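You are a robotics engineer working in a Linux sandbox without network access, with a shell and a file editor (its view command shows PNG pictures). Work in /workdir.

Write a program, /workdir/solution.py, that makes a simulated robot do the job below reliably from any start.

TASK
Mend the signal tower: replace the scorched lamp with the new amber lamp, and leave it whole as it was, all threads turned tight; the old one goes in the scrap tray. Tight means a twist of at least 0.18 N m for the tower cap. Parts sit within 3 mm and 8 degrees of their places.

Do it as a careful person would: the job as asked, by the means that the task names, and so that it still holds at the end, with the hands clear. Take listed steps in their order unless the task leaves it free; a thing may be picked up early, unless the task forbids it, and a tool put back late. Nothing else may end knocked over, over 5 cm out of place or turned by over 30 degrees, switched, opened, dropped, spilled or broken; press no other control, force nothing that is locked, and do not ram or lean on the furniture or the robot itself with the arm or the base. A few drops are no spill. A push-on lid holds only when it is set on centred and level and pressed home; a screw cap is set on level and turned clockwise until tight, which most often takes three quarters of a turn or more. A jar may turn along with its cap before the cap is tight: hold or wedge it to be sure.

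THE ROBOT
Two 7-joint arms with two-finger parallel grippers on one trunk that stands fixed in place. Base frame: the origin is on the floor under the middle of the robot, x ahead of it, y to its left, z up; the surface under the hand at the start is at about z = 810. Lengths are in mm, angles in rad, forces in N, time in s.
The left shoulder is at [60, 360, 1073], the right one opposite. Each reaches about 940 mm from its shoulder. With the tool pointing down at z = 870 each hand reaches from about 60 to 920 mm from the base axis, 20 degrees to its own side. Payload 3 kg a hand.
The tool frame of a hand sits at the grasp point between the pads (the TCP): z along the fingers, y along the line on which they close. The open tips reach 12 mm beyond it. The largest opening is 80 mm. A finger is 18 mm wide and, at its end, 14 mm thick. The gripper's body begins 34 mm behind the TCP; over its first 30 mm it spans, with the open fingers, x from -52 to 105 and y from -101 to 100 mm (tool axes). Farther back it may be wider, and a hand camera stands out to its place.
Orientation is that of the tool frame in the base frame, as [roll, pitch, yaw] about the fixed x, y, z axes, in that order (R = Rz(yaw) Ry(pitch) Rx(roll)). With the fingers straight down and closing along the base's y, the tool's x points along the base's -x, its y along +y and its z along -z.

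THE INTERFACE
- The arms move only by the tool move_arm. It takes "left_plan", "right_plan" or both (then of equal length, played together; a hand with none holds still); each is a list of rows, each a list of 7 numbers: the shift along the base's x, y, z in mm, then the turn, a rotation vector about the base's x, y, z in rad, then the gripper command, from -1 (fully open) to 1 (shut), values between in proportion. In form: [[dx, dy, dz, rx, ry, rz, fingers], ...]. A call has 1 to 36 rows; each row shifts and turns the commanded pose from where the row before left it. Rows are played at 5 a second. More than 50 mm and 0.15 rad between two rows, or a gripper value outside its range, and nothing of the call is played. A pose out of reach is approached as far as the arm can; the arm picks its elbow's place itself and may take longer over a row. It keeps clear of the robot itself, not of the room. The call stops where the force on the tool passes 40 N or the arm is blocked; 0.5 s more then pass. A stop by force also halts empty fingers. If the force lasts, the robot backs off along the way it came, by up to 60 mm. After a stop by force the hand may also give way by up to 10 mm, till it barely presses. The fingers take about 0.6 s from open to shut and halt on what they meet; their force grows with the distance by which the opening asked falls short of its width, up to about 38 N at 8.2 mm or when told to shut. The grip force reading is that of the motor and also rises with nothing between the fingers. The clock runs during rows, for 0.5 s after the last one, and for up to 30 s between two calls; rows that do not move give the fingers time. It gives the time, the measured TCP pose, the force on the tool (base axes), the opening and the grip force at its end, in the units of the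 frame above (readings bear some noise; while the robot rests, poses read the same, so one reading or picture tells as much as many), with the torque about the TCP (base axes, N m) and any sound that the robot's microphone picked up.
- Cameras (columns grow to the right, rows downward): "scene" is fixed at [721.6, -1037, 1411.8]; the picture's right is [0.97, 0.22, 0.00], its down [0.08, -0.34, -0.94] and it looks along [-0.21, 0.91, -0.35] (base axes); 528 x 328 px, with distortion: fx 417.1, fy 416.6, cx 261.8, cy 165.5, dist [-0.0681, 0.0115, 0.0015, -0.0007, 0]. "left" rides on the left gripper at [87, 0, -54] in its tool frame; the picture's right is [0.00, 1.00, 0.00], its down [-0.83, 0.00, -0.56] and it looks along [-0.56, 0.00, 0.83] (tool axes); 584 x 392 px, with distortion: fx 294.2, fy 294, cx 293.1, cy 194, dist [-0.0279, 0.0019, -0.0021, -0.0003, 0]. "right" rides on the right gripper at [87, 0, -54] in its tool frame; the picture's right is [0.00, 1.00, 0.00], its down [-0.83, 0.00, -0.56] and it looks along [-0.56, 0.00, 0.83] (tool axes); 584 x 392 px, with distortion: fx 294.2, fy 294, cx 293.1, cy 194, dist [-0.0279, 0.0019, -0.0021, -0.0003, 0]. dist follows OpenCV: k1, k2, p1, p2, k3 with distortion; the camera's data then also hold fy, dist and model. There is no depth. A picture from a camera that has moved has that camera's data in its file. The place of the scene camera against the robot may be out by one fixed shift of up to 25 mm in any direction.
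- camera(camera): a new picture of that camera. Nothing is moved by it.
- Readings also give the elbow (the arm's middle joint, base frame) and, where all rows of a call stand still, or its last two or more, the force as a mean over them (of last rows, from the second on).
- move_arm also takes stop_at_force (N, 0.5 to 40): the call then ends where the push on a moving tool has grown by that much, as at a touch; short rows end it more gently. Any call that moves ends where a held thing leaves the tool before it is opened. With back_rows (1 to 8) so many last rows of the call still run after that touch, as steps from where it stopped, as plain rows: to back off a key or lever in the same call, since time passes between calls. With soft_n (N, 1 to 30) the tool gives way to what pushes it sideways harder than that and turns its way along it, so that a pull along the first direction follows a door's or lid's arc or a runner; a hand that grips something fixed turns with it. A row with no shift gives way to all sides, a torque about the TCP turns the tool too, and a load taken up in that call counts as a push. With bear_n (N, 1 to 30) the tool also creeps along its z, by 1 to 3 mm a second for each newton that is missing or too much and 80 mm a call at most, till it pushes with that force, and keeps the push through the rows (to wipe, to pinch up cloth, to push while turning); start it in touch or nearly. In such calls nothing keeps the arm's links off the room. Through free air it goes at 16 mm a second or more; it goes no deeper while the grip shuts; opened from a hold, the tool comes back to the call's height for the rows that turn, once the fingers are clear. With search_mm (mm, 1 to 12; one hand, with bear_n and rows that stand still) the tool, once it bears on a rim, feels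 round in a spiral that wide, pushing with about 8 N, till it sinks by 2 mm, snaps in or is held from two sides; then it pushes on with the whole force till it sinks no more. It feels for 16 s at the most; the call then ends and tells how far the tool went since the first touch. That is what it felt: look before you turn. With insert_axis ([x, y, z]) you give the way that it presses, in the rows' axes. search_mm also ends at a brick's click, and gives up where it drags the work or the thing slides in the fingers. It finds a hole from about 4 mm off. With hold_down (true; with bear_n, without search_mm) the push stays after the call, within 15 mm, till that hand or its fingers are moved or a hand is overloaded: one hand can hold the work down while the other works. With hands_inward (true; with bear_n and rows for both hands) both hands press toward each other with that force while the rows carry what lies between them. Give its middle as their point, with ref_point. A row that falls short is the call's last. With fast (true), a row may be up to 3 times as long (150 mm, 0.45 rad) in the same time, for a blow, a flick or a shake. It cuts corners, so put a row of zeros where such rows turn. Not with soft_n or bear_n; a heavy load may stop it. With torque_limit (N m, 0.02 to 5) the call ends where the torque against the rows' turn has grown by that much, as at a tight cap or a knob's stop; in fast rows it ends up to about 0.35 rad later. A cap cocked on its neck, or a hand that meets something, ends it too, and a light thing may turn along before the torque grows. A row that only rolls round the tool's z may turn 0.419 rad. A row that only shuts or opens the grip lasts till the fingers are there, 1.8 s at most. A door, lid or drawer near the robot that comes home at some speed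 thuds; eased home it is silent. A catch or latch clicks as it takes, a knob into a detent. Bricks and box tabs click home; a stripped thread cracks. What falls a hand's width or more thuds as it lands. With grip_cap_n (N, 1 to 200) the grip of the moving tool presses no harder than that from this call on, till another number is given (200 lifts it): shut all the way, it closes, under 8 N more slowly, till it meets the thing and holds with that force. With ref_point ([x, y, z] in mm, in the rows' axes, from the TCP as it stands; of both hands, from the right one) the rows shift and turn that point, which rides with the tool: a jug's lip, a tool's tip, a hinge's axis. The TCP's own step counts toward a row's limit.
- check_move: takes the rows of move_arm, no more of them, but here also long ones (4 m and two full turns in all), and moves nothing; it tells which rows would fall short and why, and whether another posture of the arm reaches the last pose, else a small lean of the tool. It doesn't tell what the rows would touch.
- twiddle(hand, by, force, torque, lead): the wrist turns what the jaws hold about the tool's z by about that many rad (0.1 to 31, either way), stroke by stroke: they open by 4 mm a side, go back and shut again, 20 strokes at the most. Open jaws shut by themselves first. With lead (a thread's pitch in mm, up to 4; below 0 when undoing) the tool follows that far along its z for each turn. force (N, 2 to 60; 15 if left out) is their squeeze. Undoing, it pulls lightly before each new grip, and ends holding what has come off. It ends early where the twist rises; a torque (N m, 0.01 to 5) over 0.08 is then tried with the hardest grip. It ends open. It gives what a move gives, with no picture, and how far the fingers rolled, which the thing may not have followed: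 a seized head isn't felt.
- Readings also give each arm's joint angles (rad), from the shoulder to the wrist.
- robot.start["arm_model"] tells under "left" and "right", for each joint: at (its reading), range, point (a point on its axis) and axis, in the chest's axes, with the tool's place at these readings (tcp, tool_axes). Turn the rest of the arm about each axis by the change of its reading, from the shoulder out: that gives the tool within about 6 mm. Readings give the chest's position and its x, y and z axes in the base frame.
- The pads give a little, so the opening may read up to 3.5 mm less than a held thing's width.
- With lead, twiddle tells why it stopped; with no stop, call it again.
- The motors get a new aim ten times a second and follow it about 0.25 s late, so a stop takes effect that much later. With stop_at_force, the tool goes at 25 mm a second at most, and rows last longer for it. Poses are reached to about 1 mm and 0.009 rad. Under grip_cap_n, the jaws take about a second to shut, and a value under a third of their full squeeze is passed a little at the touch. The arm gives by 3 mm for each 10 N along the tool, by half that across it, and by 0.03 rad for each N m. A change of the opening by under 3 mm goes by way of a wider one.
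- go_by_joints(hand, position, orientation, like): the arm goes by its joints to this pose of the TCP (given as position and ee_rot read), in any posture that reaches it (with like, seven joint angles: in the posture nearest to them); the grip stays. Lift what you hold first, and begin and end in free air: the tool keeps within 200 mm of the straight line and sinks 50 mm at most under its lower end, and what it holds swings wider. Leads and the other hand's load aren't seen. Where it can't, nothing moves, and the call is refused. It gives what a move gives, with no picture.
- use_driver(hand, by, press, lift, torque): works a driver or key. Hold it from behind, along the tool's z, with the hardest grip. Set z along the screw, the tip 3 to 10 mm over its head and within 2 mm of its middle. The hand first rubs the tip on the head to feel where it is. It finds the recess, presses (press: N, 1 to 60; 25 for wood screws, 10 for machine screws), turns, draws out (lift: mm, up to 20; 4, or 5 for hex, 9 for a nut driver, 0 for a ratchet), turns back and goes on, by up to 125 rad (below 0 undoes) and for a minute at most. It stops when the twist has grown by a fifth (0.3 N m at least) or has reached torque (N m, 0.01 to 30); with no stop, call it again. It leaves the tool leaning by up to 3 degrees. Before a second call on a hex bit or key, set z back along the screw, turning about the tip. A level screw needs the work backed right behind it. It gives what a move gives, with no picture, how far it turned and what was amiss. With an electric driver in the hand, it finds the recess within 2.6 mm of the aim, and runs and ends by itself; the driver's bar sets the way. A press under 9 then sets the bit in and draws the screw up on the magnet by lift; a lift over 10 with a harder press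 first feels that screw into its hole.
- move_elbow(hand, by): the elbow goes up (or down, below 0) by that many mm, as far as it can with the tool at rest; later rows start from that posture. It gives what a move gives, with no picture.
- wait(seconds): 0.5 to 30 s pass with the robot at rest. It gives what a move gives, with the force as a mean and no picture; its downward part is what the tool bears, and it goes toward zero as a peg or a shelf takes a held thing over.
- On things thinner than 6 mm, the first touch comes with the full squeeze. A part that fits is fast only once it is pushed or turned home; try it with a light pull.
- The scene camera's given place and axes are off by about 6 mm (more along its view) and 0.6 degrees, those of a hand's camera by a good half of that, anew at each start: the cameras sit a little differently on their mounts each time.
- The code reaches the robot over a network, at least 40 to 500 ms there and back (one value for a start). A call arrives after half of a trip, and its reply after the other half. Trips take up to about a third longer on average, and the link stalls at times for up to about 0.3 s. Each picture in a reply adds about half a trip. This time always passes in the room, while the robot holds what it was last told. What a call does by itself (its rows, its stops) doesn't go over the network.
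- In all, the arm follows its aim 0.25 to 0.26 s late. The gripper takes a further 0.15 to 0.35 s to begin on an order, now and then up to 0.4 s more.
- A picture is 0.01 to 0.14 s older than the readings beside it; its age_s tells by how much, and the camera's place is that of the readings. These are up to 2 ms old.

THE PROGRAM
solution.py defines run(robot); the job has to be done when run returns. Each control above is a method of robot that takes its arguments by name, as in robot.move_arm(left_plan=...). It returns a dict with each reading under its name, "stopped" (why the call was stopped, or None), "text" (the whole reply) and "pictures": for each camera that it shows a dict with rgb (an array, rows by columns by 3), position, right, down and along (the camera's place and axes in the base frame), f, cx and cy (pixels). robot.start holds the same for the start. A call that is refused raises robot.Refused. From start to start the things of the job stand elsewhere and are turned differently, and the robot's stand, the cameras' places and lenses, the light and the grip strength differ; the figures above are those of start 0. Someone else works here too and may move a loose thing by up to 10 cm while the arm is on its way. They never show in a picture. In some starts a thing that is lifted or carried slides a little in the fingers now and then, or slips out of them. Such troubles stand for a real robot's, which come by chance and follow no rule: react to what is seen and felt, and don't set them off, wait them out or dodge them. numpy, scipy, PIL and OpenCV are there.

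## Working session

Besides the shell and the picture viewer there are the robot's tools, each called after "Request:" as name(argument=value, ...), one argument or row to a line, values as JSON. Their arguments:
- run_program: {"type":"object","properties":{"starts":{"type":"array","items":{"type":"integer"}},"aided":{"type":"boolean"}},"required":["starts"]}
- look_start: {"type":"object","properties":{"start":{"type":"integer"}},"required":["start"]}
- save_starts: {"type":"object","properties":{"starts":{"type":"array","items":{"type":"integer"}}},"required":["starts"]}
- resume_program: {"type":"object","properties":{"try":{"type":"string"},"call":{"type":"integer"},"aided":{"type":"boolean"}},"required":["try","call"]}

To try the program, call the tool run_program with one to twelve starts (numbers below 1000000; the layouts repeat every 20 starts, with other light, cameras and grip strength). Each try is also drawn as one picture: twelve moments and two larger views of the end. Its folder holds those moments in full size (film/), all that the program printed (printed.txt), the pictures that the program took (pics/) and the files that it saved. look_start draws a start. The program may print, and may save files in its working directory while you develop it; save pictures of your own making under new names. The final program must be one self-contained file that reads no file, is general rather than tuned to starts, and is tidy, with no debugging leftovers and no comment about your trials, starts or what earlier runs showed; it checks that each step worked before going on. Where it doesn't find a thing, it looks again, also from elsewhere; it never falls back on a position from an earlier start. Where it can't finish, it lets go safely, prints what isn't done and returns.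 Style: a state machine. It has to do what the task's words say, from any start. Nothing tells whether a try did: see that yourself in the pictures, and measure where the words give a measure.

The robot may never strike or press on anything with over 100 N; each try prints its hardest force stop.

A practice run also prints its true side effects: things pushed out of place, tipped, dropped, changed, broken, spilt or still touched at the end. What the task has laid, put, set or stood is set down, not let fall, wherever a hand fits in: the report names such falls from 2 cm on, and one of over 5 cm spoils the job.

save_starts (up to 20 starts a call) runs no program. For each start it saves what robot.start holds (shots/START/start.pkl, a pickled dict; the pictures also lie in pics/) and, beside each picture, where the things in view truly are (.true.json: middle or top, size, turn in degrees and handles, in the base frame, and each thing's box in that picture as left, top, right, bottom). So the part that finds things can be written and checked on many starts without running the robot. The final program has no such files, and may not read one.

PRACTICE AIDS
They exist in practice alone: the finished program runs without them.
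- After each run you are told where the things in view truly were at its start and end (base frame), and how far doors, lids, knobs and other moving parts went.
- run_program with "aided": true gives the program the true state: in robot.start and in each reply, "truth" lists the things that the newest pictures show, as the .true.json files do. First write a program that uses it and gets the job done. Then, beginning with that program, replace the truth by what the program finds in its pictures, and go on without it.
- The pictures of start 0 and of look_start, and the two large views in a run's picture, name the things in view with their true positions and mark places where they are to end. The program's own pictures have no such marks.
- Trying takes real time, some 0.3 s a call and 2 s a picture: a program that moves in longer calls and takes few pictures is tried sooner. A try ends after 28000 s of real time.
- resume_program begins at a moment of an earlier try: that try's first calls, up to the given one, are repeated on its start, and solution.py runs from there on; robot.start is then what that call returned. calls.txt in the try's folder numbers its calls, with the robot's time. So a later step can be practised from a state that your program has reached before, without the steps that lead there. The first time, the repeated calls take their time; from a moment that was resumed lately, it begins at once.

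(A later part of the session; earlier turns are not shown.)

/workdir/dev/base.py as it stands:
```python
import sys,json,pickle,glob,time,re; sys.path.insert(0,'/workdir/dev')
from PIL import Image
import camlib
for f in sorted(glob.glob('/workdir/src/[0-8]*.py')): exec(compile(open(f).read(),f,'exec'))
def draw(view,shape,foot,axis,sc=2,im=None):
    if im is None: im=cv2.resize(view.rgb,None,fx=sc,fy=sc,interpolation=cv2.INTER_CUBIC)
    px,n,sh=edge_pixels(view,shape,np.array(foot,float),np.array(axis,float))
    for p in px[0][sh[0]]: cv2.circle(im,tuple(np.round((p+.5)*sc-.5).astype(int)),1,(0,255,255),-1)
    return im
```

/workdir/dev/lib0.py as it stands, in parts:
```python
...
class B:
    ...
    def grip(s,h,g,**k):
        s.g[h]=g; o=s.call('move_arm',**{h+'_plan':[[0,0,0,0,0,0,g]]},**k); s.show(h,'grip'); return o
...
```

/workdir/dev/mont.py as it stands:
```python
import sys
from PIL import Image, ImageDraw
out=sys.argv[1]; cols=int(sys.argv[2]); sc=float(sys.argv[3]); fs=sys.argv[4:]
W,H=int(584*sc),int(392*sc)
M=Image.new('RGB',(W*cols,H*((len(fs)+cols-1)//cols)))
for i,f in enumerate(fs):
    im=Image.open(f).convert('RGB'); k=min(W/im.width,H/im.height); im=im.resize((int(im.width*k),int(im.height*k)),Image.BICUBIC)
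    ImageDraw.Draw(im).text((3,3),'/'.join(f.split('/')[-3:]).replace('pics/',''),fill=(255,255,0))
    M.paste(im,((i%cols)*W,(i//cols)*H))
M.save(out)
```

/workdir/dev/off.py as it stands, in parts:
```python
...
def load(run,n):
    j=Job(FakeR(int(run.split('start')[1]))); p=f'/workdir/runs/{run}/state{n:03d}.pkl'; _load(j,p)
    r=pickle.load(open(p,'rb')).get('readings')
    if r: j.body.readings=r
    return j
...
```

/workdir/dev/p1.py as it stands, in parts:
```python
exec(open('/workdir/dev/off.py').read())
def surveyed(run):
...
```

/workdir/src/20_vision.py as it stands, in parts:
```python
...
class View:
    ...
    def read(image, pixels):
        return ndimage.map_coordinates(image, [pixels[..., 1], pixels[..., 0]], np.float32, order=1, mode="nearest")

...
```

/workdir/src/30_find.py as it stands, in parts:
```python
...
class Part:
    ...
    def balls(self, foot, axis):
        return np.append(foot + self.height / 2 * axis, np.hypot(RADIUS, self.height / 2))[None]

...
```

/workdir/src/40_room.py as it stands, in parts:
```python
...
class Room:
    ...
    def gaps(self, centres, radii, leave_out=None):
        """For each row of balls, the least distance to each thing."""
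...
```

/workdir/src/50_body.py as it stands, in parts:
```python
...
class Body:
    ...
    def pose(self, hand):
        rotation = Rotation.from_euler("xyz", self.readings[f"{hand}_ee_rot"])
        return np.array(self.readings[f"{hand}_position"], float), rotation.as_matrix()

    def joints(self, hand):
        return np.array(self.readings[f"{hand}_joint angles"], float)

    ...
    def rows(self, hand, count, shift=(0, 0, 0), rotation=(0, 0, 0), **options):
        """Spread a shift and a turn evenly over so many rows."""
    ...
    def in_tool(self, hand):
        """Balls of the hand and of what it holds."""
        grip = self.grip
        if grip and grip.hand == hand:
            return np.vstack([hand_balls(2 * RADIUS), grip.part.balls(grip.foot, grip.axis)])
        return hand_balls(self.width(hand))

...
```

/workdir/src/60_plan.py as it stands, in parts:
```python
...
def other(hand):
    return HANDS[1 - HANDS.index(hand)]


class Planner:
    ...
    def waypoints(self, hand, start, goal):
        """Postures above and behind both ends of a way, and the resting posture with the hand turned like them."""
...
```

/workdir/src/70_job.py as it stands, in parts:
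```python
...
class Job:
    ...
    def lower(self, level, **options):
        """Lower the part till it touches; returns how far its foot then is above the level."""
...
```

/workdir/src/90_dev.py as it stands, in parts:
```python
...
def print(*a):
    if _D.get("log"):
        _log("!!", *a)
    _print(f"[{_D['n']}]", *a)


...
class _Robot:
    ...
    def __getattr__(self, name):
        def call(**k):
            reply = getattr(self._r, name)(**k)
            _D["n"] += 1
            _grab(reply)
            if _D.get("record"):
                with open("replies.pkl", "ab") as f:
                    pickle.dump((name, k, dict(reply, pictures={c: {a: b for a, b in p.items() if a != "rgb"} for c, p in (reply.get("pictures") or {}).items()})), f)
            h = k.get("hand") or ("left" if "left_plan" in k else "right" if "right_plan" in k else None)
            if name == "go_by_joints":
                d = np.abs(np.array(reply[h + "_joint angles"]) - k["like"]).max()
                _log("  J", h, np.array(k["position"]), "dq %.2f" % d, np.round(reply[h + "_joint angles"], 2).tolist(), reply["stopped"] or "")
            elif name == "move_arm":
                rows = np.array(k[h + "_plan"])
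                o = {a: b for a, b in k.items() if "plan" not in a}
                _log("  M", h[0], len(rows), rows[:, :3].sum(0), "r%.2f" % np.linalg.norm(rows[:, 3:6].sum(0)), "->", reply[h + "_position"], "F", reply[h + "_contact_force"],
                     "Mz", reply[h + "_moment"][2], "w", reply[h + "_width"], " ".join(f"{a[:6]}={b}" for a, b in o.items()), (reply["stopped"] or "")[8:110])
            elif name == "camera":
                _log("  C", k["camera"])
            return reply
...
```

```bash
cd /workdir; cat > dev/lg.sh <<'EOF'
#!/bin/bash
# lg.sh run from to
awk -v a=$2 -v b=$3 '{n=substr($0,2,3)+0; if (n>=a && n<=b) print}' /workdir/runs/$1/log.txt | grep -v "  J \|  C \| parts: " | sed 's/ \+/ /g; s/^\[ *\([0-9]*\) *[0-9]*s\]/\1/' | cut -c1-${4:-150}
EOF
chmod +x dev/lg.sh; dev/lg.sh 016_start1 26 116
```

```text
27 tower [730.1 30.3 895. ] [0.1 0.3 0.5]
27 mounts {'left': [-0.2, -1.7, 4.2, 0.9, 2.8, -3.2], 'right': [-2.0, 2.4, -9.8, -3.1, -4.1, 1.3]} ['blue lamp', 'green lamp', 'new lamp', 'red lamp',
27 UNSCREW 
27 go steady the tower right h-30 t83 cost 1.66
35 M r 4 [ 79.5 -44.8 -0.2] r0.00 -> [729.2, 34.6, 882.0] F [0.2, -0.3, -0.1] Mz 0.01 w 80.1 stop_a=6.0 standing:1.00
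36 M r 1 [0. 0. 0.] r0.00 -> [729.0, 32.3, 881.5] F [-2.0, -3.7, 0.6] Mz -0.18 w 49.5 
36 go turn the cap left h-20 t0 cost 0.74
40 tower [731.5 32.4 895. ] [0.5 0.4 0.5] standing:0.99 standing:0.97
41 M l 1 [1.2 2.2 0. ] r0.01 -> [730.9, 32.5, 1123.1] F [0.0, 0.6, 0.5] Mz 0.01 w 80.3 stop_a=6.0 
42 M l 3 [ 0.6 -0.1 -60.1] r0.01 -> [731.3, 32.1, 1062.7] F [-0.6, 0.2, 0.2] Mz 0.02 w 80.3 stop_a=6.0 
43 M l 1 [0. 0. 0.] r0.00 -> [731.5, 32.4, 1062.7] F [3.2, 1.2, 1.5] Mz -0.02 w 49.0 
44 M l 12 [-0. -0. 0.7] r4.60 -> [730.3, 32.0, 1063.5] F [-2.6, 2.3, -0.6] Mz 0.0 w 49.0 
45 M l 2 [0. 0. 0.] r0.00 -> [730.1, 32.2, 1063.4] F [-3.4, 0.1, -0.5] Mz 0.01 w 49.0 soft_n=1 
46 M l 5 [0. 0. 5.] r0.00 -> [730.1, 32.3, 1063.4] F [-0.6, 0.5, -0.8] Mz -0.01 w 49.0 stop_a=4.0 in row 3 (left hand): the force on the tool changed 
47 M l 1 [0. 0. 0.] r0.00 -> [730.7, 33.4, 1063.4] F [0.1, 0.2, 0.5] Mz -0.02 w 79.7 
48 M l 12 [0. 0. 0.] r4.53 -> [730.9, 33.2, 1061.9] F [-0.7, 0.5, -0.3] Mz -0.04 w 79.7 
49 M l 1 [ 0.6 -0.8 1.8] r0.00 -> [731.3, 32.7, 1064.3] F [0.1, 0.4, 0.1] Mz 0.02 w 79.7 
50 M l 1 [0. 0. 0.] r0.00 -> [731.6, 33.1, 1064.3] F [-2.7, 2.3, -0.7] Mz -0.04 w 48.9 
51 M l 12 [ 0. -0. 0.7] r4.54 -> [730.6, 32.0, 1065.3] F [-2.5, 0.6, -2.5] Mz 0.03 w 48.9 
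52 M l 2 [0. 0. 0.] r0.00 -> [729.8, 32.0, 1065.1] F [-2.5, -1.5, -1.0] Mz 0.01 w 48.9 soft_n=1 
53 M l 5 [0. 0. 5.] r0.00 -> [729.6, 32.0, 1065.0] F [-3.5, -0.3, -0.4] Mz 0.02 w 48.9 stop_a=4.0 in row 3 (left hand): the force on the tool changed 
54 M l 1 [0. 0. 0.] r0.00 -> [730.3, 33.0, 1065.3] F [-0.3, 0.1, 0.4] Mz 0.02 w 79.7 
55 M l 12 [0. 0. 0.] r4.54 -> [731.2, 32.2, 1065.5] F [0.8, 1.2, -0.3] Mz -0.02 w 79.7 
56 M l 1 [ 0.3 0.2 -1.1] r0.01 -> [731.1, 33.5, 1064.2] F [0.1, 0.0, -0.4] Mz 0.01 w 79.7 
57 M l 1 [0. 0. 0.] r0.00 -> [731.1, 33.3, 1064.3] F [0.5, -0.3, -0.3] Mz 0.05 w 49.7 
58 M l 12 [-0. 0. 0.7] r4.54 -> [729.3, 32.4, 1065.0] F [-3.9, 1.5, 1.2] Mz -0.03 w 49.7 
59 M l 2 [0. 0. 0.] r0.00 -> [729.2, 32.4, 1065.0] F [0.3, -1.0, 0.5] Mz 0.02 w 49.7 soft_n=1 
60 M l 5 [0. 0. 5.] r0.00 -> [729.2, 32.5, 1065.0] F [-0.6, -0.2, -1.7] Mz 0.02 w 49.7 stop_a=4.0 in row 3 (left hand): the force on the tool changed 
61 M l 1 [0. 0. 0.] r0.00 -> [729.2, 32.5, 1065.1] F [0.1, 0.4, -0.1] Mz -0.02 w 79.4 
62 M l 12 [0. 0. 0.] r4.54 -> [730.4, 32.8, 1064.7] F [0.2, 0.9, 0.7] Mz 0.0 w 79.4 
63 M l 1 [ 1.1 -0.4 0.5] r0.01 -> [730.3, 32.6, 1065.8] F [0.0, 0.4, -0.2] Mz 0.02 w 79.4 
64 M l 1 [0. 0. 0.] r0.00 -> [730.5, 33.3, 1065.8] F [-3.6, 3.1, 0.6] Mz -0.03 w 48.8 
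65 M l 12 [0. 0. 0.7] r4.54 -> [729.2, 32.6, 1066.5] F [-3.3, 2.3, -0.6] Mz 0.05 w 48.8 
66 M l 2 [0. 0. 0.] r0.00 -> [729.0, 32.7, 1066.4] F [-2.8, -0.6, -0.1] Mz 0.03 w 48.8 soft_n=1 
67 M l 5 [0. 0. 5.] r0.00 -> [729.0, 32.7, 1066.4] F [-1.0, -0.5, 0.1] Mz -0.01 w 48.8 stop_a=4.0 in row 4 (left hand): the force on the tool changed 
68 M l 1 [0. 0. 0.] r0.00 -> [729.0, 32.8, 1066.5] F [-0.1, -0.3, -0.1] Mz 0.01 w 79.9 
69 M l 12 [0. 0. 0.] r4.54 -> [729.8, 33.6, 1066.9] F [-0.2, 0.1, -0.2] Mz 0.03 w 79.9 
70 M l 1 [ 1.7 -1.2 -1. ] r0.01 -> [731.3, 32.2, 1065.6] F [-0.7, -0.5, 0.3] Mz -0.01 w 79.9 
71 M l 1 [0. 0. 0.] r0.00 -> [731.4, 33.1, 1065.8] F [1.7, 2.5, 1.6] Mz 0.01 w 49.5 
72 M l 12 [-0. 0. 0.7] r4.54 -> [729.7, 31.0, 1066.7] F [-4.3, 1.9, 0.6] Mz 0.0 w 49.5 
73 M l 2 [0. 0. 0.] r0.00 -> [728.8, 31.3, 1066.6] F [-3.8, 1.2, -0.7] Mz -0.01 w 49.5 soft_n=1 
74 M l 5 [0. 0. 5.] r0.00 -> [729.1, 31.6, 1071.0] F [-2.5, 0.4, -2.1] Mz 0.02 w 49.5 stop_a=4.0 
75 M r 1 [0. 0. 0.] r0.00 -> [728.5, 34.2, 881.0] F [0.0, -0.1, 0.2] Mz -0.01 w 80.4 
76 M r 4 [-77.9 45. 0. ] r0.00 -> [650.8, 80.5, 882.6] F [-0.1, -0.3, 0.4] Mz -0.01 w 80.4 stop_a=6.0 
77 M l 4 [ 0. 0. 30.5] r0.00 -> [729.9, 31.3, 1102.4] F [0.5, 0.2, -0.3] Mz 0.01 w 0.0 soft_n=2 in row 4 (left hand): the held thing left the tool; th
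77 !! UNSCREW: the cap didn't come up with the hand
77 RECOVER 
78 M l 1 [0. 0. 0.] r0.00 -> [729.8, 31.3, 1102.3] F [0.5, 0.0, 0.1] Mz 0.02 w 62.5 
79 M l 3 [ 0. 0. 21.2] r0.00 -> [729.8, 31.3, 1123.2] F [-0.4, 0.0, 0.3] Mz -0.01 w 62.5 soft_n=2 
80 M l 1 [0. 0. 0.] r0.00 -> [729.8, 31.3, 1123.2] F [0.1, 0.4, 0.0] Mz -0.01 w 80.0 
80 go look from right h-20 t50 cost 0.97
85 tower [730. 33.7 895. ] [ 1. -0.3 -0.5] standing:0.55 standing:0.53 standing:0.76
85 UNSCREW 
85 go steady the tower right h-30 t83 cost 1.60
89 M r 4 [ 78.3 -45.3 -0. ] r0.00 -> [726.6, 36.1, 883.7] F [-0.7, 0.2, -0.8] Mz 0.0 w 80.4 stop_a=6.0 standing:1.00
90 M r 1 [0. 0. 0.] r0.00 -> [726.4, 35.7, 883.7] F [-0.8, -0.5, 0.6] Mz -0.04 w 49.4 
90 go turn the cap left h-20 t0 cost 0.71
94 tower [729.9 34.3 895. ] [ 0.9 0.3 -0.5] standing:0.97 standing:0.97
95 M l 1 [-0.1 0.2 0. ] r0.00 -> [730.0, 34.1, 1123.3] F [0.5, -0.2, 0.2] Mz 0.01 w 80.0 stop_a=6.0 
96 M l 3 [ -0.1 0.2 -60.3] r0.00 -> [731.6, 34.7, 1063.1] F [0.4, -0.7, 0.6] Mz 0.01 w 80.0 stop_a=6.0 
97 M l 1 [0. 0. 0.] r0.00 -> [730.9, 33.4, 1063.6] F [-0.5, -2.6, 0.6] Mz -0.06 w 49.6 
98 M l 12 [-0. -0. 0.7] r4.61 -> [729.9, 38.3, 1065.1] F [-0.1, 7.0, 2.7] Mz -0.79 w 49.5 
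99 M l 2 [0. 0. 0.] r0.00 -> [729.8, 39.7, 1064.8] F [-1.5, 4.5, 0.5] Mz -0.34 w 49.4 soft_n=1 
100 M l 5 [0. 0. 5.] r0.00 -> [729.5, 40.0, 1064.7] F [-0.7, 2.9, 1.5] Mz 0.02 w 49.4 stop_a=4.0 in row 4 (left hand): the force on the tool changed b
101 M l 1 [0. 0. 0.] r0.00 -> [728.9, 37.7, 1064.4] F [1.5, -0.4, -0.2] Mz 0.0 w 79.9 
102 M l 12 [0. 0. 0.] r4.52 -> [729.6, 37.5, 1064.8] F [0.1, 0.3, 0.0] Mz 0.0 w 79.9 
103 M l 1 [ 0.3 -3.2 -1.1] r0.01 -> [729.9, 34.4, 1063.0] F [-0.5, 0.4, 0.2] Mz -0.01 w 79.9 
104 M l 1 [0. 0. 0.] r0.00 -> [729.4, 33.9, 1063.0] F [0.8, -0.4, 0.2] Mz 0.02 w 49.4 
105 M l 12 [0. 0. 0.7] r4.53 -> [727.4, 32.4, 1064.3] F [-4.0, -2.3, -0.5] Mz 0.02 w 49.4 
106 M l 2 [0. 0. 0.] r0.00 -> [726.0, 32.0, 1064.1] F [-4.4, -2.4, 0.0] Mz 0.0 w 49.4 soft_n=1 
107 M l 5 [0. 0. 5.] r0.00 -> [725.9, 32.2, 1068.0] F [-4.0, -2.7, -1.4] Mz 0.03 w 49.4 stop_a=4.0 
108 M r 1 [0. 0. 0.] r0.00 -> [726.9, 33.9, 883.3] F [-0.5, 0.0, -0.9] Mz 0.0 w 79.6 
109 M r 4 [-78.3 44.5 0. ] r0.00 -> [648.2, 78.6, 884.1] F [-0.8, 0.0, 0.7] Mz 0.01 w 79.6 stop_a=6.0 
110 M l 5 [ 0. 0. 33.5] r0.00 -> [726.2, 33.3, 1102.2] F [-0.4, -0.3, 0.5] Mz 0.01 w 49.4 soft_n=2 
110 PARK 
110 go set a part down left h-180 t0 cost 0.66
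110 !! PARK: no clear way for the right arm
110 RECOVER 
111 M l 3 [ 0. 0. 21.3] r0.00 -> [726.3, 33.3, 1123.8] F [0.1, -0.2, -0.4] Mz 0.0 w 49.4 soft_n=2 
111 go look from left h160 t0 cost 1.50
```

```bash
cd /workdir; ls runs/016_start1/pics/*.png | sed -n 10,16p; python3 dev/mont.py dev/m.png 3 0.9 $(ls runs/016_start1/pics/*.png | sed -n '12p;14p;15p'); sed -n 1,3p runs/016_start1/calls.txt | cut -c1-200; python3 - <<'EOF'
import pickle
q=[]
with open('/workdir/runs/016_start1/replies.pkl','rb') as f:
    try:
        while 1: q.append(pickle.load(f))
    except EOFError: pass
for i in (76,84,93,97,98,99,115):
    n,a,r=q[i]
    print(i+1,n,r.get('stopped'),[ (t['name'],t['centre'],t['yaw'],t['tilt']) for t in r.get('truth',[]) if t['name'] in('tower cap','blue lamp','red lamp')], [l for l in r['text'].split('\n') if 'sound' in l.lower() or 'heard' in l.lower()])
print(q[97][2]['text'])
EOF
```

```text
runs/016_start1/pics/044_right.png
runs/016_start1/pics/052_left.png
runs/016_start1/pics/107_right.png
runs/016_start1/pics/111_right.png
runs/016_start1/pics/118_left.png
runs/016_start1/pics/147_left.png
runs/016_start1/pics/152_left.png
1 6.6 s go_by_joints
2 9.3 s go_by_joints
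3 10.4 s wait
77 move_arm stopped in row 4 (left hand): the held thing left the tool; the commanded pose is now the measured one [('blue lamp', [729.0, 34.0, 917.0], -93.0, 0), ('red lamp', [729.0, 34.0, 1030.0], -93.0, 0), ('tower cap', [729.0, 34.0, 1062.0], 126.0, 0)] []
85 camera None [('blue lamp', [729.0, 34.0, 917.0], -93.0, 0), ('red lamp', [729.0, 34.0, 1030.0], -93.0, 0), ('tower cap', [729.0, 34.0, 1062.0], 126.0, 0)] []
94 camera None [('blue lamp', [729.0, 34.0, 917.0], -93.0, 0), ('red lamp', [729.0, 34.0, 1030.0], -93.0, 0), ('tower cap', [730.0, 34.0, 1062.0], 126.0, 0)] []
98 move_arm None [('blue lamp', [726.0, 33.0, 917.0], -67.0, 0), ('red lamp', [726.0, 32.0, 1031.0], -67.0, 0), ('tower cap', [727.0, 32.0, 1062.0], 157.0, 0)] []
99 move_arm None [('blue lamp', [726.0, 33.0, 917.0], -67.0, 0), ('red lamp', [726.0, 33.0, 1031.0], -67.0, 0), ('tower cap', [727.0, 33.0, 1062.0], 156.0, 0)] []
100 move_arm stopped in row 4 (left hand): the force on the tool changed by as much as was asked; the commanded pose now lies on the row's line, as far along as the tool got [('blue lamp', [726.0, 34.0, 917.0], -67.0, 0), ('red lamp', [726.0, 34.0, 1031.0], -67.0, 0), ('tower cap', [726.0, 34.0, 1062.0], 157.0, 0)] []
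116 go_by_joints None [('blue lamp', [726.0, 34.0, 917.0], -68.0, 0), ('red lamp', [726.0, 34.0, 1030.0], -68.0, 0), ('tower cap', [708.0, 42.0, 1189.0], -26.0, 1)] []
t: 203.5
left_position: [729.9, 38.3, 1065.1]
left_ee_rot: [3.136, 0.011, -2.042]
left_contact_force: [-0.1, 7.0, 2.7]
left_moment: [0.13, 0.02, -0.79]
left_width: 49.5
left_finger_force: 28.4
left_joint angles: [0.824, 0.771, -0.637, 1.066, 0.421, 1.429, 1.372]
left_elbow: [278.8, 199.8, 1253.8]
right_position: [726.5, 33.2, 884.0]
right_ee_rot: [-3.101, -1.452, -0.55]
right_contact_force: [-4.2, -5.4, 2.1]
right_moment: [0.04, 0.01, 0.43]
right_width: 49.6
right_finger_force: 29.1
right_joint angles: [0.845, 0.972, -0.129, 1.391, -1.62, 1.208, -0.771]
right_elbow: [274.0, -136.1, 1181.5]
left joints allow a turn about the tool's z of: [5.236, -0.698]
chest position: [-0.4, 0.1, 1073.0]
chest axes: [[1.0, 0.0, 0.0003], [0.0, 1.0, -0.0001], [-0.0003, 0.0001, 1.0]]
```

View /workdir/dev/m.png

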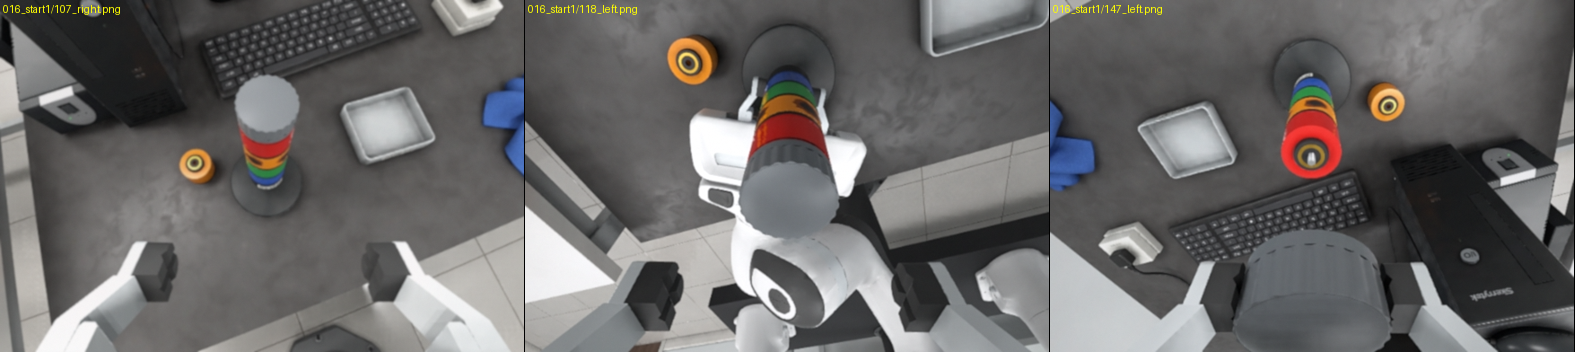

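```bash
cd /workdir; cat >> dev/off.py <<'EOF'
def replies(run):
    q=[None]
    with open(f'/workdir/runs/{run}/replies.pkl','rb') as f:
        try:
            while 1: q.append(pickle.load(f))
        except EOFError: pass
    return q
def tru(r,name):
    return next((t for t in r.get('truth') or [] if t['name']==name and 'centre' in t),None)
EOF
cat > dev/t3.py <<'EOF'
exec(open('/workdir/dev/off.py').read())
for run in ['016_start1','016_start3','016_start5','016_start6']:
    q=replies(run); print(run)
    for i in range(2,len(q)-1):
        n,a,r=q[i]
        if n!='move_arm': continue
        h='left' if 'left_plan' in a else 'right'; rows=np.array(a[h+'_plan'])
        if abs(r[h+'_position'][2]-883)<4 and np.linalg.norm(rows[:,:2].sum(0))>70 and q[i-1][0]=='camera':
            p0=np.array(q[i-2][2][h+'_position']); cmd=p0+rows[:,:3].sum(0); R=Rotation.from_euler('xyz',r[h+'_ee_rot']).as_matrix()
            t=np.array(tru(q[i-1][2],'blue lamp')['centre']); t2=tru(q[i+1][2],'blue lamp')
            print(i,h,'cmd-true',((cmd-t)@R)[1:],'reached-true',((r[h+'_position']-t)@R)[1],'closed',((q[i+1][2][h+'_position']-t)@R)[1].round(1),'tower moved',t2 and t2['centre']-t,q[i+1][2][h+'_contact_force'])
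EOF
python3 dev/t3.py; grep -h mounts runs/016_*/log.txt | cut -c1-130; grep -h " gap \|twist" runs/016_*/log.txt | awk '{printf "%s %s; ", $(NF-1),$NF}'
```

```text
[0] 016_start1
[0] 35 right cmd-true [-0.2  0.9] reached-true -3.698620670262997 closed -1.6 tower moved [1. 1. 0.] [-2.0, -3.7, 0.6]
[0] 89 right cmd-true [0.2 1.2] reached-true -0.5007097442418278 closed -0.1 tower moved [1. 0. 0.] [-0.8, -0.5, 0.6]
[0] 245 right cmd-true [-0.4  0.4] reached-true -1.2064277888989872 closed -0.9 tower moved [0. 0. 0.] [-3.4, -4.7, 0.3]
[0] 016_start3
[0] 34 right cmd-true [0.2 2.7] reached-true -0.01782445772566452 closed -0.0 tower moved [0. 0. 0.] [0.5, -0.5, 0.1]
[0] 211 right cmd-true [0.7 3.1] reached-true 2.4656638710315963 closed 1.3 tower moved [-1. -1.  0.] [2.5, 3.0, 0.3]
[0] 016_start5
[0] 30 left cmd-true [-0.  -1.5] reached-true -0.14132821767154133 closed -0.2 tower moved [0. 0. 0.] [0.7, 0.0, 1.1]
[0] 214 right cmd-true [0.1 2.9] reached-true -0.26920886198711275 closed -0.1 tower moved [1. 0. 0.] [-0.5, 0.4, 0.3]
[0] 016_start6
[0] 35 right cmd-true [-0.   0.8] reached-true 1.1420786314946152 closed 0.9 tower moved [-1. -1.  0.] [0.3, 3.1, -0.1]
[0] 237 right cmd-true [-0.3  1.8] reached-true 0.5038688373322916 closed 0.0 tower moved [0. 0. 0.] [3.7, 1.8, 0.9]
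[ 27   74s]    mounts {'left': [-0.2, -1.7, 4.2, 0.9, 2.8, -3.2], 'right': [-2.0, 2.4, -9.8, -3.1, -4.1, 1.3]} ['blue lamp', 'gree
[ 25   74s]    mounts {'left': [-0.3, -1.8, -5.3, -2.3, -0.2, -2.2], 'right': [-1.3, 1.0, -4.6, 1.0, -1.7, -2.7]} ['blue lamp', 'g
[ 25   74s]    mounts {'left': [2.5, 0.0, 1.0, 0.9, 0.2, 0.4], 'right': [-0.0, 1.7, -0.4, -3.7, 1.5, -2.3]} ['blue lamp', 'green l
[ 27   75s]    mounts {'left': [-1.4, 2.3, 2.2, -1.4, 2.9, -3.1], 'right': [-1.4, 2.4, -4.2, 2.7, 2.5, -1.9]} ['blue lamp', 'green
gap -2.9; gap -0.6; gap 0.6; gap 0.7; gap 46.3; gap 0.6; gap 9.0; gap 3.5; twist 0.213; twist 0.210; twist 0.323; gap 0.2; gap 0.5; gap 1.4; gap 85.1; gap 0.4; gap 42.7; gap 0.8; gap 3.7; twist 0.253; twist 0.197; twist 0.170; twist 0.060; twist 0.257; twist 0.290; twist 0.337; gap 0.6; gap 0.6; gap 2.0; gap 1.1; gap 1.4; gap 9.1; gap 4.0; twist 0.200; twist 0.207; twist 0.247; twist 0.247; twist 0.317; gap 0.4; gap -1.1; gap 0.9; gap 0.3; gap 0.7; gap 47.2; gap 0.7; gap 3.2; twist 0.217; twist 0.293; twist 0.283; twist 0.377; 
```

```bash
cd /workdir; dev/lg.sh 016_start5 70 100; echo; dev/lg.sh 016_start6 197 216
```

```text
70 M l 1 [0. 0. 0.] r0.00 -> [626.9, 74.4, 886.1] F [-0.1, 0.3, -0.1] Mz -0.01 w 80.0 
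71 M l 4 [-44.9 -78. 0. ] r0.00 -> [581.7, 0.0, 887.5] F [0.9, 0.3, 0.2] Mz -0.01 w 80.0 stop_a=6.0 
72 M r 4 [ 0. 0. 31.] r0.00 -> [630.2, 79.5, 1102.5] F [0.6, -0.2, -0.4] Mz 0.01 w 49.2 soft_n=2 
72 PARK 
72 go set a part down right h-20 t-0 cost 1.07
72 !! PARK: no clear way for the left arm
72 RECOVER 
73 M r 3 [ 0. 0. 21.9] r0.00 -> [630.1, 79.2, 1123.9] F [0.4, 0.7, 0.1] Mz -0.02 w 49.2 soft_n=2 
73 go look from right h-140 t-0 cost 1.04
73 !! RECOVER: no clear way for the left arm
73 RECOVER 
74 M r 1 [0. 0. 0.5] r0.00 -> [630.1, 79.4, 1124.9] F [0.0, 0.1, -1.2] Mz -0.03 w 49.2 soft_n=2 
74 go look from right h-140 t-0 cost 1.04
74 !! RECOVER: no clear way for the left arm
74 RECOVER 
74 go look from right h-140 t-0 cost 1.04
74 !! RECOVER: no clear way for the left arm
74 RECOVER 
74 go look from right h-140 t-0 cost 1.04
74 !! RECOVER: no clear way for the left arm
74 RECOVER 
74 go look from right h-140 t-0 cost 1.04
74 !! RECOVER: no clear way for the left arm
74 RECOVER 
74 go look from right h-140 t-0 cost 1.04
74 !! RECOVER: no clear way for the left arm
74 RECOVER 
74 go look from right h-140 t-0 cost 1.04
81 tower [630.7 79.8 895.9] [ 0.7 -0.2 0.4] standing:0.87 standing:0.60
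81 PARK 
81 go set a part down right h-100 t-0 cost 0.67
85 grip [ 0.6 -0. 14.8] tilt -0.1 err [ 0.2 -0.4 1.2] tilt 0.3/0 held:0.77
86 M r 1 [ -0.2 0.4 -11.4] r0.00 -> [536.1, 216.4, 875.1] F [-0.9, -0.9, 0.1] Mz -0.02 w 49.2 stop_a=6.0 
87 M r 19 [ 0. 0. -54.5] r0.00 -> [536.1, 217.9, 826.2] F [0.1, 0.6, 0.1] Mz 0.0 w 49.2 stop_a=3.0 in row 19 (right hand): the force on the tool chang
87 gap 0.6
88 M r 1 [0. 0. 0.] r0.00 -> [536.1, 218.0, 826.2] F [0.3, -0.3, -0.4] Mz 0.01 w 79.9 
89 M r 3 [ 0. 0. 60.] r0.00 -> [535.3, 216.9, 885.9] F [0.4, 0.1, 0.0] Mz -0.01 w 79.9 stop_a=6.0 
91 TAKE red lamp
91 go take the red lamp right h-110 t0 cost 0.49
95 tower [630.5 80. 895.9] [ 0.5 -0. 0.4] standing:0.86 standing:0.57
96 M r 1 [0. 0.1 0. ] r0.00 -> [630.5, 79.9, 1113.2] F [-0.5, 0.8, -0.2] Mz -0.02 w 79.9 stop_a=6.0 
97 M r 4 [ 0. 0.1 -76.3] r0.00 -> [630.8, 81.3, 1038.3] F [-0.9, -0.9, -0.2] Mz 0.0 w 79.9 stop_a=6.0 
98 M r 1 [0. 0. 0.] r0.00 -> [630.7, 81.3, 1038.2] F [0.1, 0.1, 0.0] Mz 0.05 w 48.8 
99 M r 10 [ 0. 0. 76.5] r0.00 -> [630.6, 81.2, 1115.2] F [0.7, 0.8, -0.2] Mz -0.03 w 48.8 soft_n=2 
99 PARK 
99 go set a part down right h-100 t-0 cost 0.21

200 M l 1 [ 0.1 -0.7 0. ] r0.00 -> [637.1, 166.9, 886.2] F [-1.2, 0.8, 0.2] Mz 0.0 w 80.3 stop_a=6.0 
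201 M l 3 [ -0.3 0.2 -59.9] r0.00 -> [637.3, 167.9, 825.7] F [0.0, 0.2, -0.5] Mz 0.01 w 80.3 stop_a=6.0 
202 M l 1 [0. 0. 0.] r0.00 -> [637.2, 167.8, 825.9] F [-0.4, -0.6, -0.3] Mz 0.02 w 49.3 
203 M l 3 [ 0. 0. 60.] r0.00 -> [636.6, 166.3, 886.9] F [0.0, 0.3, -0.1] Mz -0.03 w 39.1 
203 !! TAKE: the cap didn't come up with the hand
203 RECOVER 
204 M l 1 [0. 0. 0.] r0.00 -> [636.6, 166.4, 887.1] F [-0.9, -0.1, -0.1] Mz -0.04 w 61.8 
205 M l 3 [ 0. 0. 21.2] r0.00 -> [636.5, 166.7, 907.7] F [0.1, 0.1, -0.1] Mz 0.0 w 61.8 soft_n=2 
206 M l 1 [0. 0. 0.] r0.00 -> [636.5, 166.7, 907.7] F [0.2, 0.0, 0.0] Mz 0.0 w 79.9 
206 go look from left h-20 t50 cost 0.93
209 tower [729.4 31.1 895.3] [ 0.4 1.1 -0.2] standing:0.90 standing:0.61 standing:0.69
209 TAKE cap
209 go take the cap left h0 t20 cost 0.72
213 M l 1 [ 0. -1.4 0. ] r0.00 -> [625.5, 130.3, 886.3] F [-0.4, 0.6, 1.0] Mz -0.01 w 79.9 stop_a=6.0 
214 M l 3 [ 0.6 -0.1 -60. ] r0.01 -> [627.7, 129.0, 826.6] F [0.5, 0.7, 0.5] Mz -0.04 w 79.9 stop_a=6.0 
215 M l 1 [0. 0. 0.] r0.00 -> [627.4, 128.8, 826.7] F [-0.5, 0.5, -0.7] Mz 0.01 w 49.9 
216 M l 3 [ 0. 0. 60.] r0.00 -> [625.8, 129.0, 887.2] F [0.2, -0.7, 0.5] Mz 0.02 w 49.9 
216 THREAD 
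216 go look from left h0 t20 cost 0.78
```

```bash
cd /workdir; cat > dev/t3.py <<'EOF'
exec(open('/workdir/dev/off.py').read())
for run,n in [('016_start5',72),('016_start1',110),('016_start3',75),('016_start6',77)]:
    j=load(run,n); P=j.planner; b=j.body; h=other(b.grip.hand); q=b.joints(h)
    g=lambda q:P.gaps(h,q,b.in_tool(h),other_at=b.joints(other(h)))
    print(run,h,q,b.pose(h)[0],'rest',P.rest[h]); print(g(np.array([q,P.rest[h]])).round(0))
    W=np.array(P.waypoints(h,q,P.rest[h])); print(g(W)[:,-1].round(0)); print(g(W)[:,:-1].min(1).round(0))
    # true ball distance
    c,r,_=b.arms[other(h)].balls(b.joints(other(h)),b.in_tool(other(h))); C,R,_=b.arms[h].balls(np.vstack([q,W]),b.in_tool(h))
    print(len(r),(np.linalg.norm(C[:,:,None]-c[0],axis=-1)-R[:,None]-r).min((1,2)).round(0))
EOF
python3 dev/t3.py; dev/lg.sh 016_start5 268 280
```

```text
[0] 016_start5 left [ 1.1  0.9 -0.3  1.5 -1.   1.6 -0.8] [582.    0.2 887.7] rest [-0.  -0.8 -0.1  2.2 -0.1  1.7 -0.1]
[0] [[ 31.  47.  83.  64.  67.  89.  34.  67.  78. 102. 107. 135.  27.]
 [200. 190. 140. 547. 517. 424. 656. 490. 466. 441. 416. 587. 228.]]
[0] [  13.   17.   22.  -13.    2.   28.  -44.   -8.    4. -107.  -40.  -20. -167.  -28. -168.  -34.  270.  234.  234.  252.  251.  251.  292.  279.  279.  338.  316.  316.  387.  439.  444.  228.]
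[0] [ 43.  34.  31.  41.  18.  19.  42.   3.  22.  46.  -8.  37.  49.   7.  52. -33. 123. 177. 177. 190. 182. 182. 198. 181. 181. 199. 197. 197. 197. 192. 185. 140.]
[0] 196 [109.  94. 109. 107.  79.  85. 103.  62.  52.  90.   8.   0.  47. -52.  18. -93.  12. 274. 237. 237. 253. 258. 258. 293. 292. 292. 341. 335. 335. 395. 453. 476. 231.]
[0] 016_start1 right [ 1.   0.9 -0.1  1.5 -1.6  1.3 -0.7] [648.3  78.6 883.9] rest [-0.  -0.8 -0.1  2.2 -0.1  1.7 -0.1]
[0] [[ 27.  82. 192.  61.  66.  88. 182.  66.  79. 104. 109.  90.  22.]
 [201. 190. 236. 650. 630. 553. 543. 606. 583. 561. 542. 747. 313.]]
[0] [  10.    8.   13.  -13.   -7.   13.  -49.  -25.  -14. -107.  -78.  -49. -152. -114.  -70. -145.  -96.  -80.  346.  319.  319.  330.  334.  334.  358.  360.  360.  391.  379.  379.  429.  440.  436.
  313.]
[0] [ 66.  65.  63.  66.  48.  52.  71.  35.  50.  80.  26.  61.  83.  19.  36.  85.  12.   4. 190. 187. 187. 194. 182. 182. 198. 180. 180. 198. 197. 197. 196. 192. 185. 190.]
[0] 196 [ 70.  67.  52.  57.  42.  24.  43.  23.  13.  30.   2. -14. -23. -58. -45. -38. -98. -82. -50. 349. 320. 320. 332. 336. 336. 362. 364. 364. 402. 401. 401. 448. 455. 455. 316.]
[0] 016_start3 right [ 1.1  1.  -0.   1.3 -1.4  1.5 -0.8] [550.4 174.2 883.8] rest [-0.  -0.8 -0.1  2.2 -0.1  1.7 -0.1]
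[0] [[ 27.  27. 195.  61.  67.  89. 175.  68.  80. 105. 109.  26.  44.]
 [201. 190. 161. 664. 641. 566. 519. 617. 594. 573. 554. 617. 373.]]
[0] [  17.   52.   51.  -10.   71.   71.  -37.   59.   72.  -69.   24.   33. -128.  -16.   -2. -150.  -52.  -29.  390.  376.  376.  387.  388.  388.  409.  409.  409.  435.  421.  421.  462.  481.  467.
  373.]
[0] [ 26.  13.  14.  27.  -4.   2.  29. -18.   2.  34. -31.   0.  37. -46. -30.  38. -68. -63. 164. 187. 187. 194. 182. 182. 198. 180. 180. 198. 197. 197. 196. 192. 185. 161.]
[0] 196 [140. 101. 129. 130.  45. 108. 104.  27.  56.  46.  10.  11.  -6.  -7. -39. -48. -43. -93. -51. 398. 376. 376. 387. 390. 390. 417. 415. 415. 444. 448. 448. 475. 496. 482. 372.]
[0] 016_start6 right [ 0.9  0.9 -0.1  1.5 -1.6  1.3 -0.7] [648.7  75.  883.9] rest [-0.  -0.8 -0.1  2.2 -0.1  1.7 -0.1]
[0] [[ 27.  86. 196.  61.  68.  90. 178.  69.  81. 106. 109. 108.  28.]
 [201. 190. 233. 647. 628. 550. 543. 603. 580. 558. 539. 733. 318.]]
[0] [  16.   14.   19.  -11.    2.   23.  -51.  -31.  -14. -107.  -84.  -45. -152. -117.  -64. -149.  -98.  -83.  351.  323.  323.  335.  339.  339.  364.  364.  364.  398.  389.  389.  436.  448.  447.
  318.]
[0] [ 68.  64.  62.  68.  53.  57.  72.  40.  54.  84.  31.  66.  87.  25.  38.  89.  18.   5. 190. 187. 187. 194. 182. 182. 198. 181. 181. 199. 197. 197. 197. 192. 185. 190.]
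[0] 196 [ 78.  74.  59.  64.  44.  33.  53.  26.  24.  29.  -0. -22. -20. -58. -52. -29. -96. -87. -46. 356. 326. 326. 338. 342. 342. 369. 369. 369. 408. 406. 406. 454. 463. 463. 322.]
269 twist 0.317
270 M l 1 [0. 0. 0.] r0.00 -> [628.3, 78.1, 1065.7] F [-1.0, -0.1, 0.4] Mz 0.03 w 79.9 
271 M l 3 [ 0. 0. 60.] r0.00 -> [629.1, 79.6, 1124.8] F [0.2, 1.0, -0.3] Mz -0.04 w 79.9 stop_a=6.0 
272 M r 1 [0. 0. 0.] r0.00 -> [630.0, 80.0, 883.0] F [0.1, 0.1, 0.6] Mz 0.02 w 79.6 
273 M r 4 [-68.5 58.3 0. ] r0.00 -> [563.7, 137.3, 881.0] F [-1.2, 0.5, 0.1] Mz 0.02 w 79.6 stop_a=6.0 
273 INSPECT 
273 go look from left h60 t65 cost 0.88
273 !! INSPECT: no clear way for the right arm
273 RECOVER 
273 go look from left h-100 t50 cost 0.97
279 tower [631.1 79.5 895.9] [ 0.1 -0.5 1.4] standing:0.79 standing:0.55
279 INSPECT 
279 go look from right h100 t65 cost 0.91
```

View /workdir/runs/016_start5/film.png

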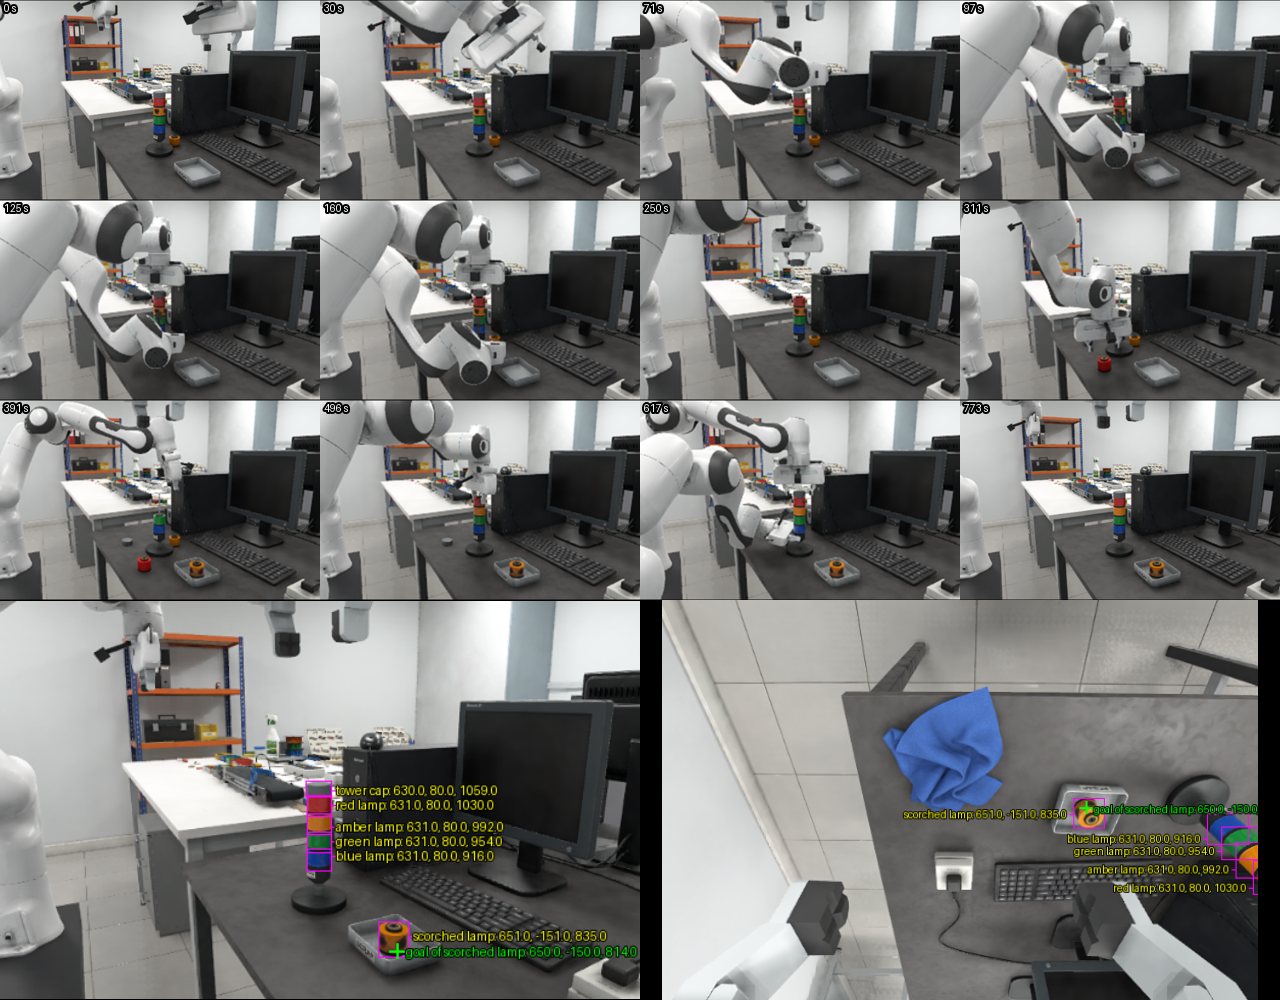

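```bash
cd /workdir; for s in 1 3 5 6; do echo "== $s"; dev/lg.sh 016_start$s 0 999 135 | awk '/THREAD/{f=1} / TAKE| TIGHTEN| PARK/{f=0} f' | grep -v "go look\|^[0-9]* M . 1 \[0. 0. 0.\]" | sed 's/ Mz [-0-9.]* w [0-9.]*//; s/stop_a.*//; s/standing.*//; s/r0.0[0-9] //' | awk '/gap/{printf "  %s %s\n",$2,$3; next} /tower/&&!t{t=1; printf "%s\n",$0; next} /THREAD/{t=0;m=0;next} /tower/{next} / M /{m++; if(m>2) next} {print}' ; done
```

```text
== 1
182 tower [726.3 35.1 895. ] [ 0.3 1.1 -0.5] 
182 go set the new lamp on left h-100 t46 cost 0.46
186 grip [-18. -0. 19.3] tilt 45.7 err [0.2 0.8 0.2] tilt 0.3/0 held:0.91
187 M l 1 [ 0.1 0.3 -18.2] -> [725.6, 36.9, 1093.6] F [-0.1, -0.3, -0.6] 
188 M l 34 [ 0. 0. -101.3] -> [726.1, 36.6, 998.0] F [0.4, -0.4, 0.7] 
  gap 0.7
204 tower [726.1 35.6 895. ] [ 0.1 1.6 -0.5] 
204 go set the red lamp on left h40 t46 cost 0.37
207 grip [-18.9 0. 18.4] tilt 45.6 err [0.4 0.6 0.7] tilt 0.4/0 held:0.93
208 M l 1 [ -0.2 -0.1 -18.7] -> [727.3, 36.3, 1094.1] F [-0.8, 0.3, -0.1] 
209 M l 22 [ 0. 0. -63.7] -> [727.0, 36.0, 1081.7] F [-0.9, -0.7, -0.1] 
  gap 46.3
  gap 0.6
227 tower [725.8 34.4 895. ] [-0.2 0.4 -0.5] 
227 go set the cap on left h0 t20 cost 0.21
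230 grip [-5.6 0. 13.2] tilt 19.5 err [0.4 0. 0.3] tilt 0.5/0 held:0.64
231 M l 1 [ -0.6 0.3 -18.8] -> [726.8, 35.6, 1080.9] F [1.0, -0.6, -0.5] 
232 M l 9 [ 0. 0. -24.6] -> [726.6, 35.3, 1070.3] F [1.2, -0.1, 0.6] 
  gap 9.0
  gap 3.5
== 3
146 tower [629.4 128.6 895.3] [-0.6 -1.4 -0.2] 
146 go set the new lamp on left h90 t46 cost 0.40
150 grip [-18.5 0. 19.8] tilt 45.9 err [ 0. -1.1 0.8] tilt 0.2/0 held:0.91
151 M l 1 [ -0.6 -0.4 -19.5] -> [628.9, 127.6, 1093.9] F [0.6, -0.3, -0.2] 
152 M l 34 [ 0. 0. -100.6] -> [629.3, 127.2, 1083.4] F [0.2, 0.7, 0.0] 
  gap 85.1
  gap 0.4
171 tower [629. 128.6 895.3] [-1. -1.4 -0.2] 
171 go set the red lamp on left h100 t-0 cost 0.38
174 grip [-0.6 0. 27.2] tilt -0.2 err [ 0.2 -0.6 1.3] tilt 0.3/0 held:0.82
175 M l 1 [ -0.3 0.2 -19. ] -> [627.7, 130.7, 1095.1] F [-0.9, 0.3, -0.2] 
176 M l 22 [ 0. 0. -63.6] -> [629.1, 130.4, 1079.2] F [0.5, -0.4, -0.7] 
  gap 42.7
  gap 0.8
194 tower [629.1 129.4 895.3] [-0.9 -0.6 -0.2] 
194 go set the cap on left h100 t0 cost 0.19
197 grip [ 0.8 0. 15. ] tilt -0.0 err [-0.1 -0.4 0.9] tilt 0.4/0 held:0.75
198 M l 1 [ 0.2 -0.3 -19.1] -> [630.1, 129.5, 1082.9] F [0.6, -0.5, -0.2] 
199 M l 9 [ 0. 0. -25.6] -> [630.3, 128.5, 1066.0] F [2.1, -1.5, 0.5] 
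  gap 3.7
== 5
153 tower [630.6 79.3 895.9] [ 0.6 -0.7 0.4] 
153 go set the new lamp on right h120 t32 cost 1.07
156 grip [-13.8 0. 20.8] tilt 32.2 err [ 0.4 -0.4 1.7] tilt 0.3/0 held:0.94
157 M r 1 [ 0.2 -0.2 -18.8] -> [630.9, 79.6, 1092.4] F [0.0, 0.2, -0.3] 
158 M r 34 [ 0. 0. -100.6] -> [630.4, 79.7, 997.9] F [-0.3, -0.3, 1.2] 
  gap 1.1
174 tower [631.1 79.3 895.9] [ 1.1 -0.7 0.4] 
174 go set the red lamp on right h-180 t0 cost 0.43
177 grip [-2.4 0. 27.6] tilt 0.2 err [ 0.1 -0. 1.5] tilt 0.3/0 held:0.89
178 M r 1 [ -0. 0.3 -18.7] -> [628.7, 79.4, 1096.2] F [0.3, 0.6, -0.8] 
179 M r 22 [ 0. 0. -63.8] -> [628.9, 79.6, 1038.8] F [-1.3, -0.4, 1.1] 
  gap 1.4
195 tower [631.3 79.5 895.9] [ 1.3 -0.5 0.4] 
195 go set the cap on right h160 t0 cost 0.24
198 grip [ 2.1 0. 14.9] tilt -0.2 err [-0.6 0.2 1.8] tilt 0.3/0 held:0.87
199 M r 1 [ 1. -0.7 -19.4] -> [633.0, 78.9, 1082.8] F [0.2, 0.4, -0.3] 
200 M r 9 [ 0. 0. -25.] -> [632.7, 78.7, 1071.9] F [-0.1, -0.2, 0.0] 
  gap 9.1
  gap 4.0
== 6
164 tower [730.3 30.7 895.3] [ 1.3 0.7 -0.2] 
164 go set the new lamp on left h40 t46 cost 0.51
168 grip [-20.3 0. 18.2] tilt 45.7 err [ 0.7 -0.7 0.7] tilt 0.5/0 held:0.94
169 M l 1 [ -0.4 0.3 -18.4] -> [730.9, 32.0, 1095.4] F [0.2, -0.5, -0.1] 
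170 M l 34 [ 0. 0. -101.9] -> [730.7, 31.3, 999.2] F [-0.5, -0.4, 1.0] 
  gap 0.7
184 tower [730.6 30.8 895.3] [ 1.6 0.8 -0.2] 
184 go set the red lamp on left h40 t46 cost 0.37
187 grip [-18.7 0. 17.7] tilt 45.8 err [-0.3 0.4 1. ] tilt 0.3/0 held:0.94
188 M l 1 [ -0.1 -0.6 -18.7] -> [731.3, 31.2, 1092.5] F [-0.3, 0.0, 0.0] 
189 M l 21 [ 0. 0. -62.5] -> [731.2, 30.9, 1082.2] F [-0.5, 0.4, 0.2] 
  gap 47.2
  gap 0.7
220 tower [729.7 30.8 895.3] [ 0.7 0.8 -0.2] 
220 go set the cap on left h0 t20 cost 0.20
223 grip [-6.8 0. 14.8] tilt 20.0 err [0.5 0.1 1. ] tilt 0.3/0 held:0.81
224 M l 1 [ 0.2 -0.2 -18.2] -> [730.1, 30.2, 1084.6] F [-0.3, 0.2, -0.2] 
225 M l 9 [ 0. 0. -26.1] -> [731.2, 30.6, 1066.7] F [1.7, -0.5, -2.7] 
  gap 3.2
```

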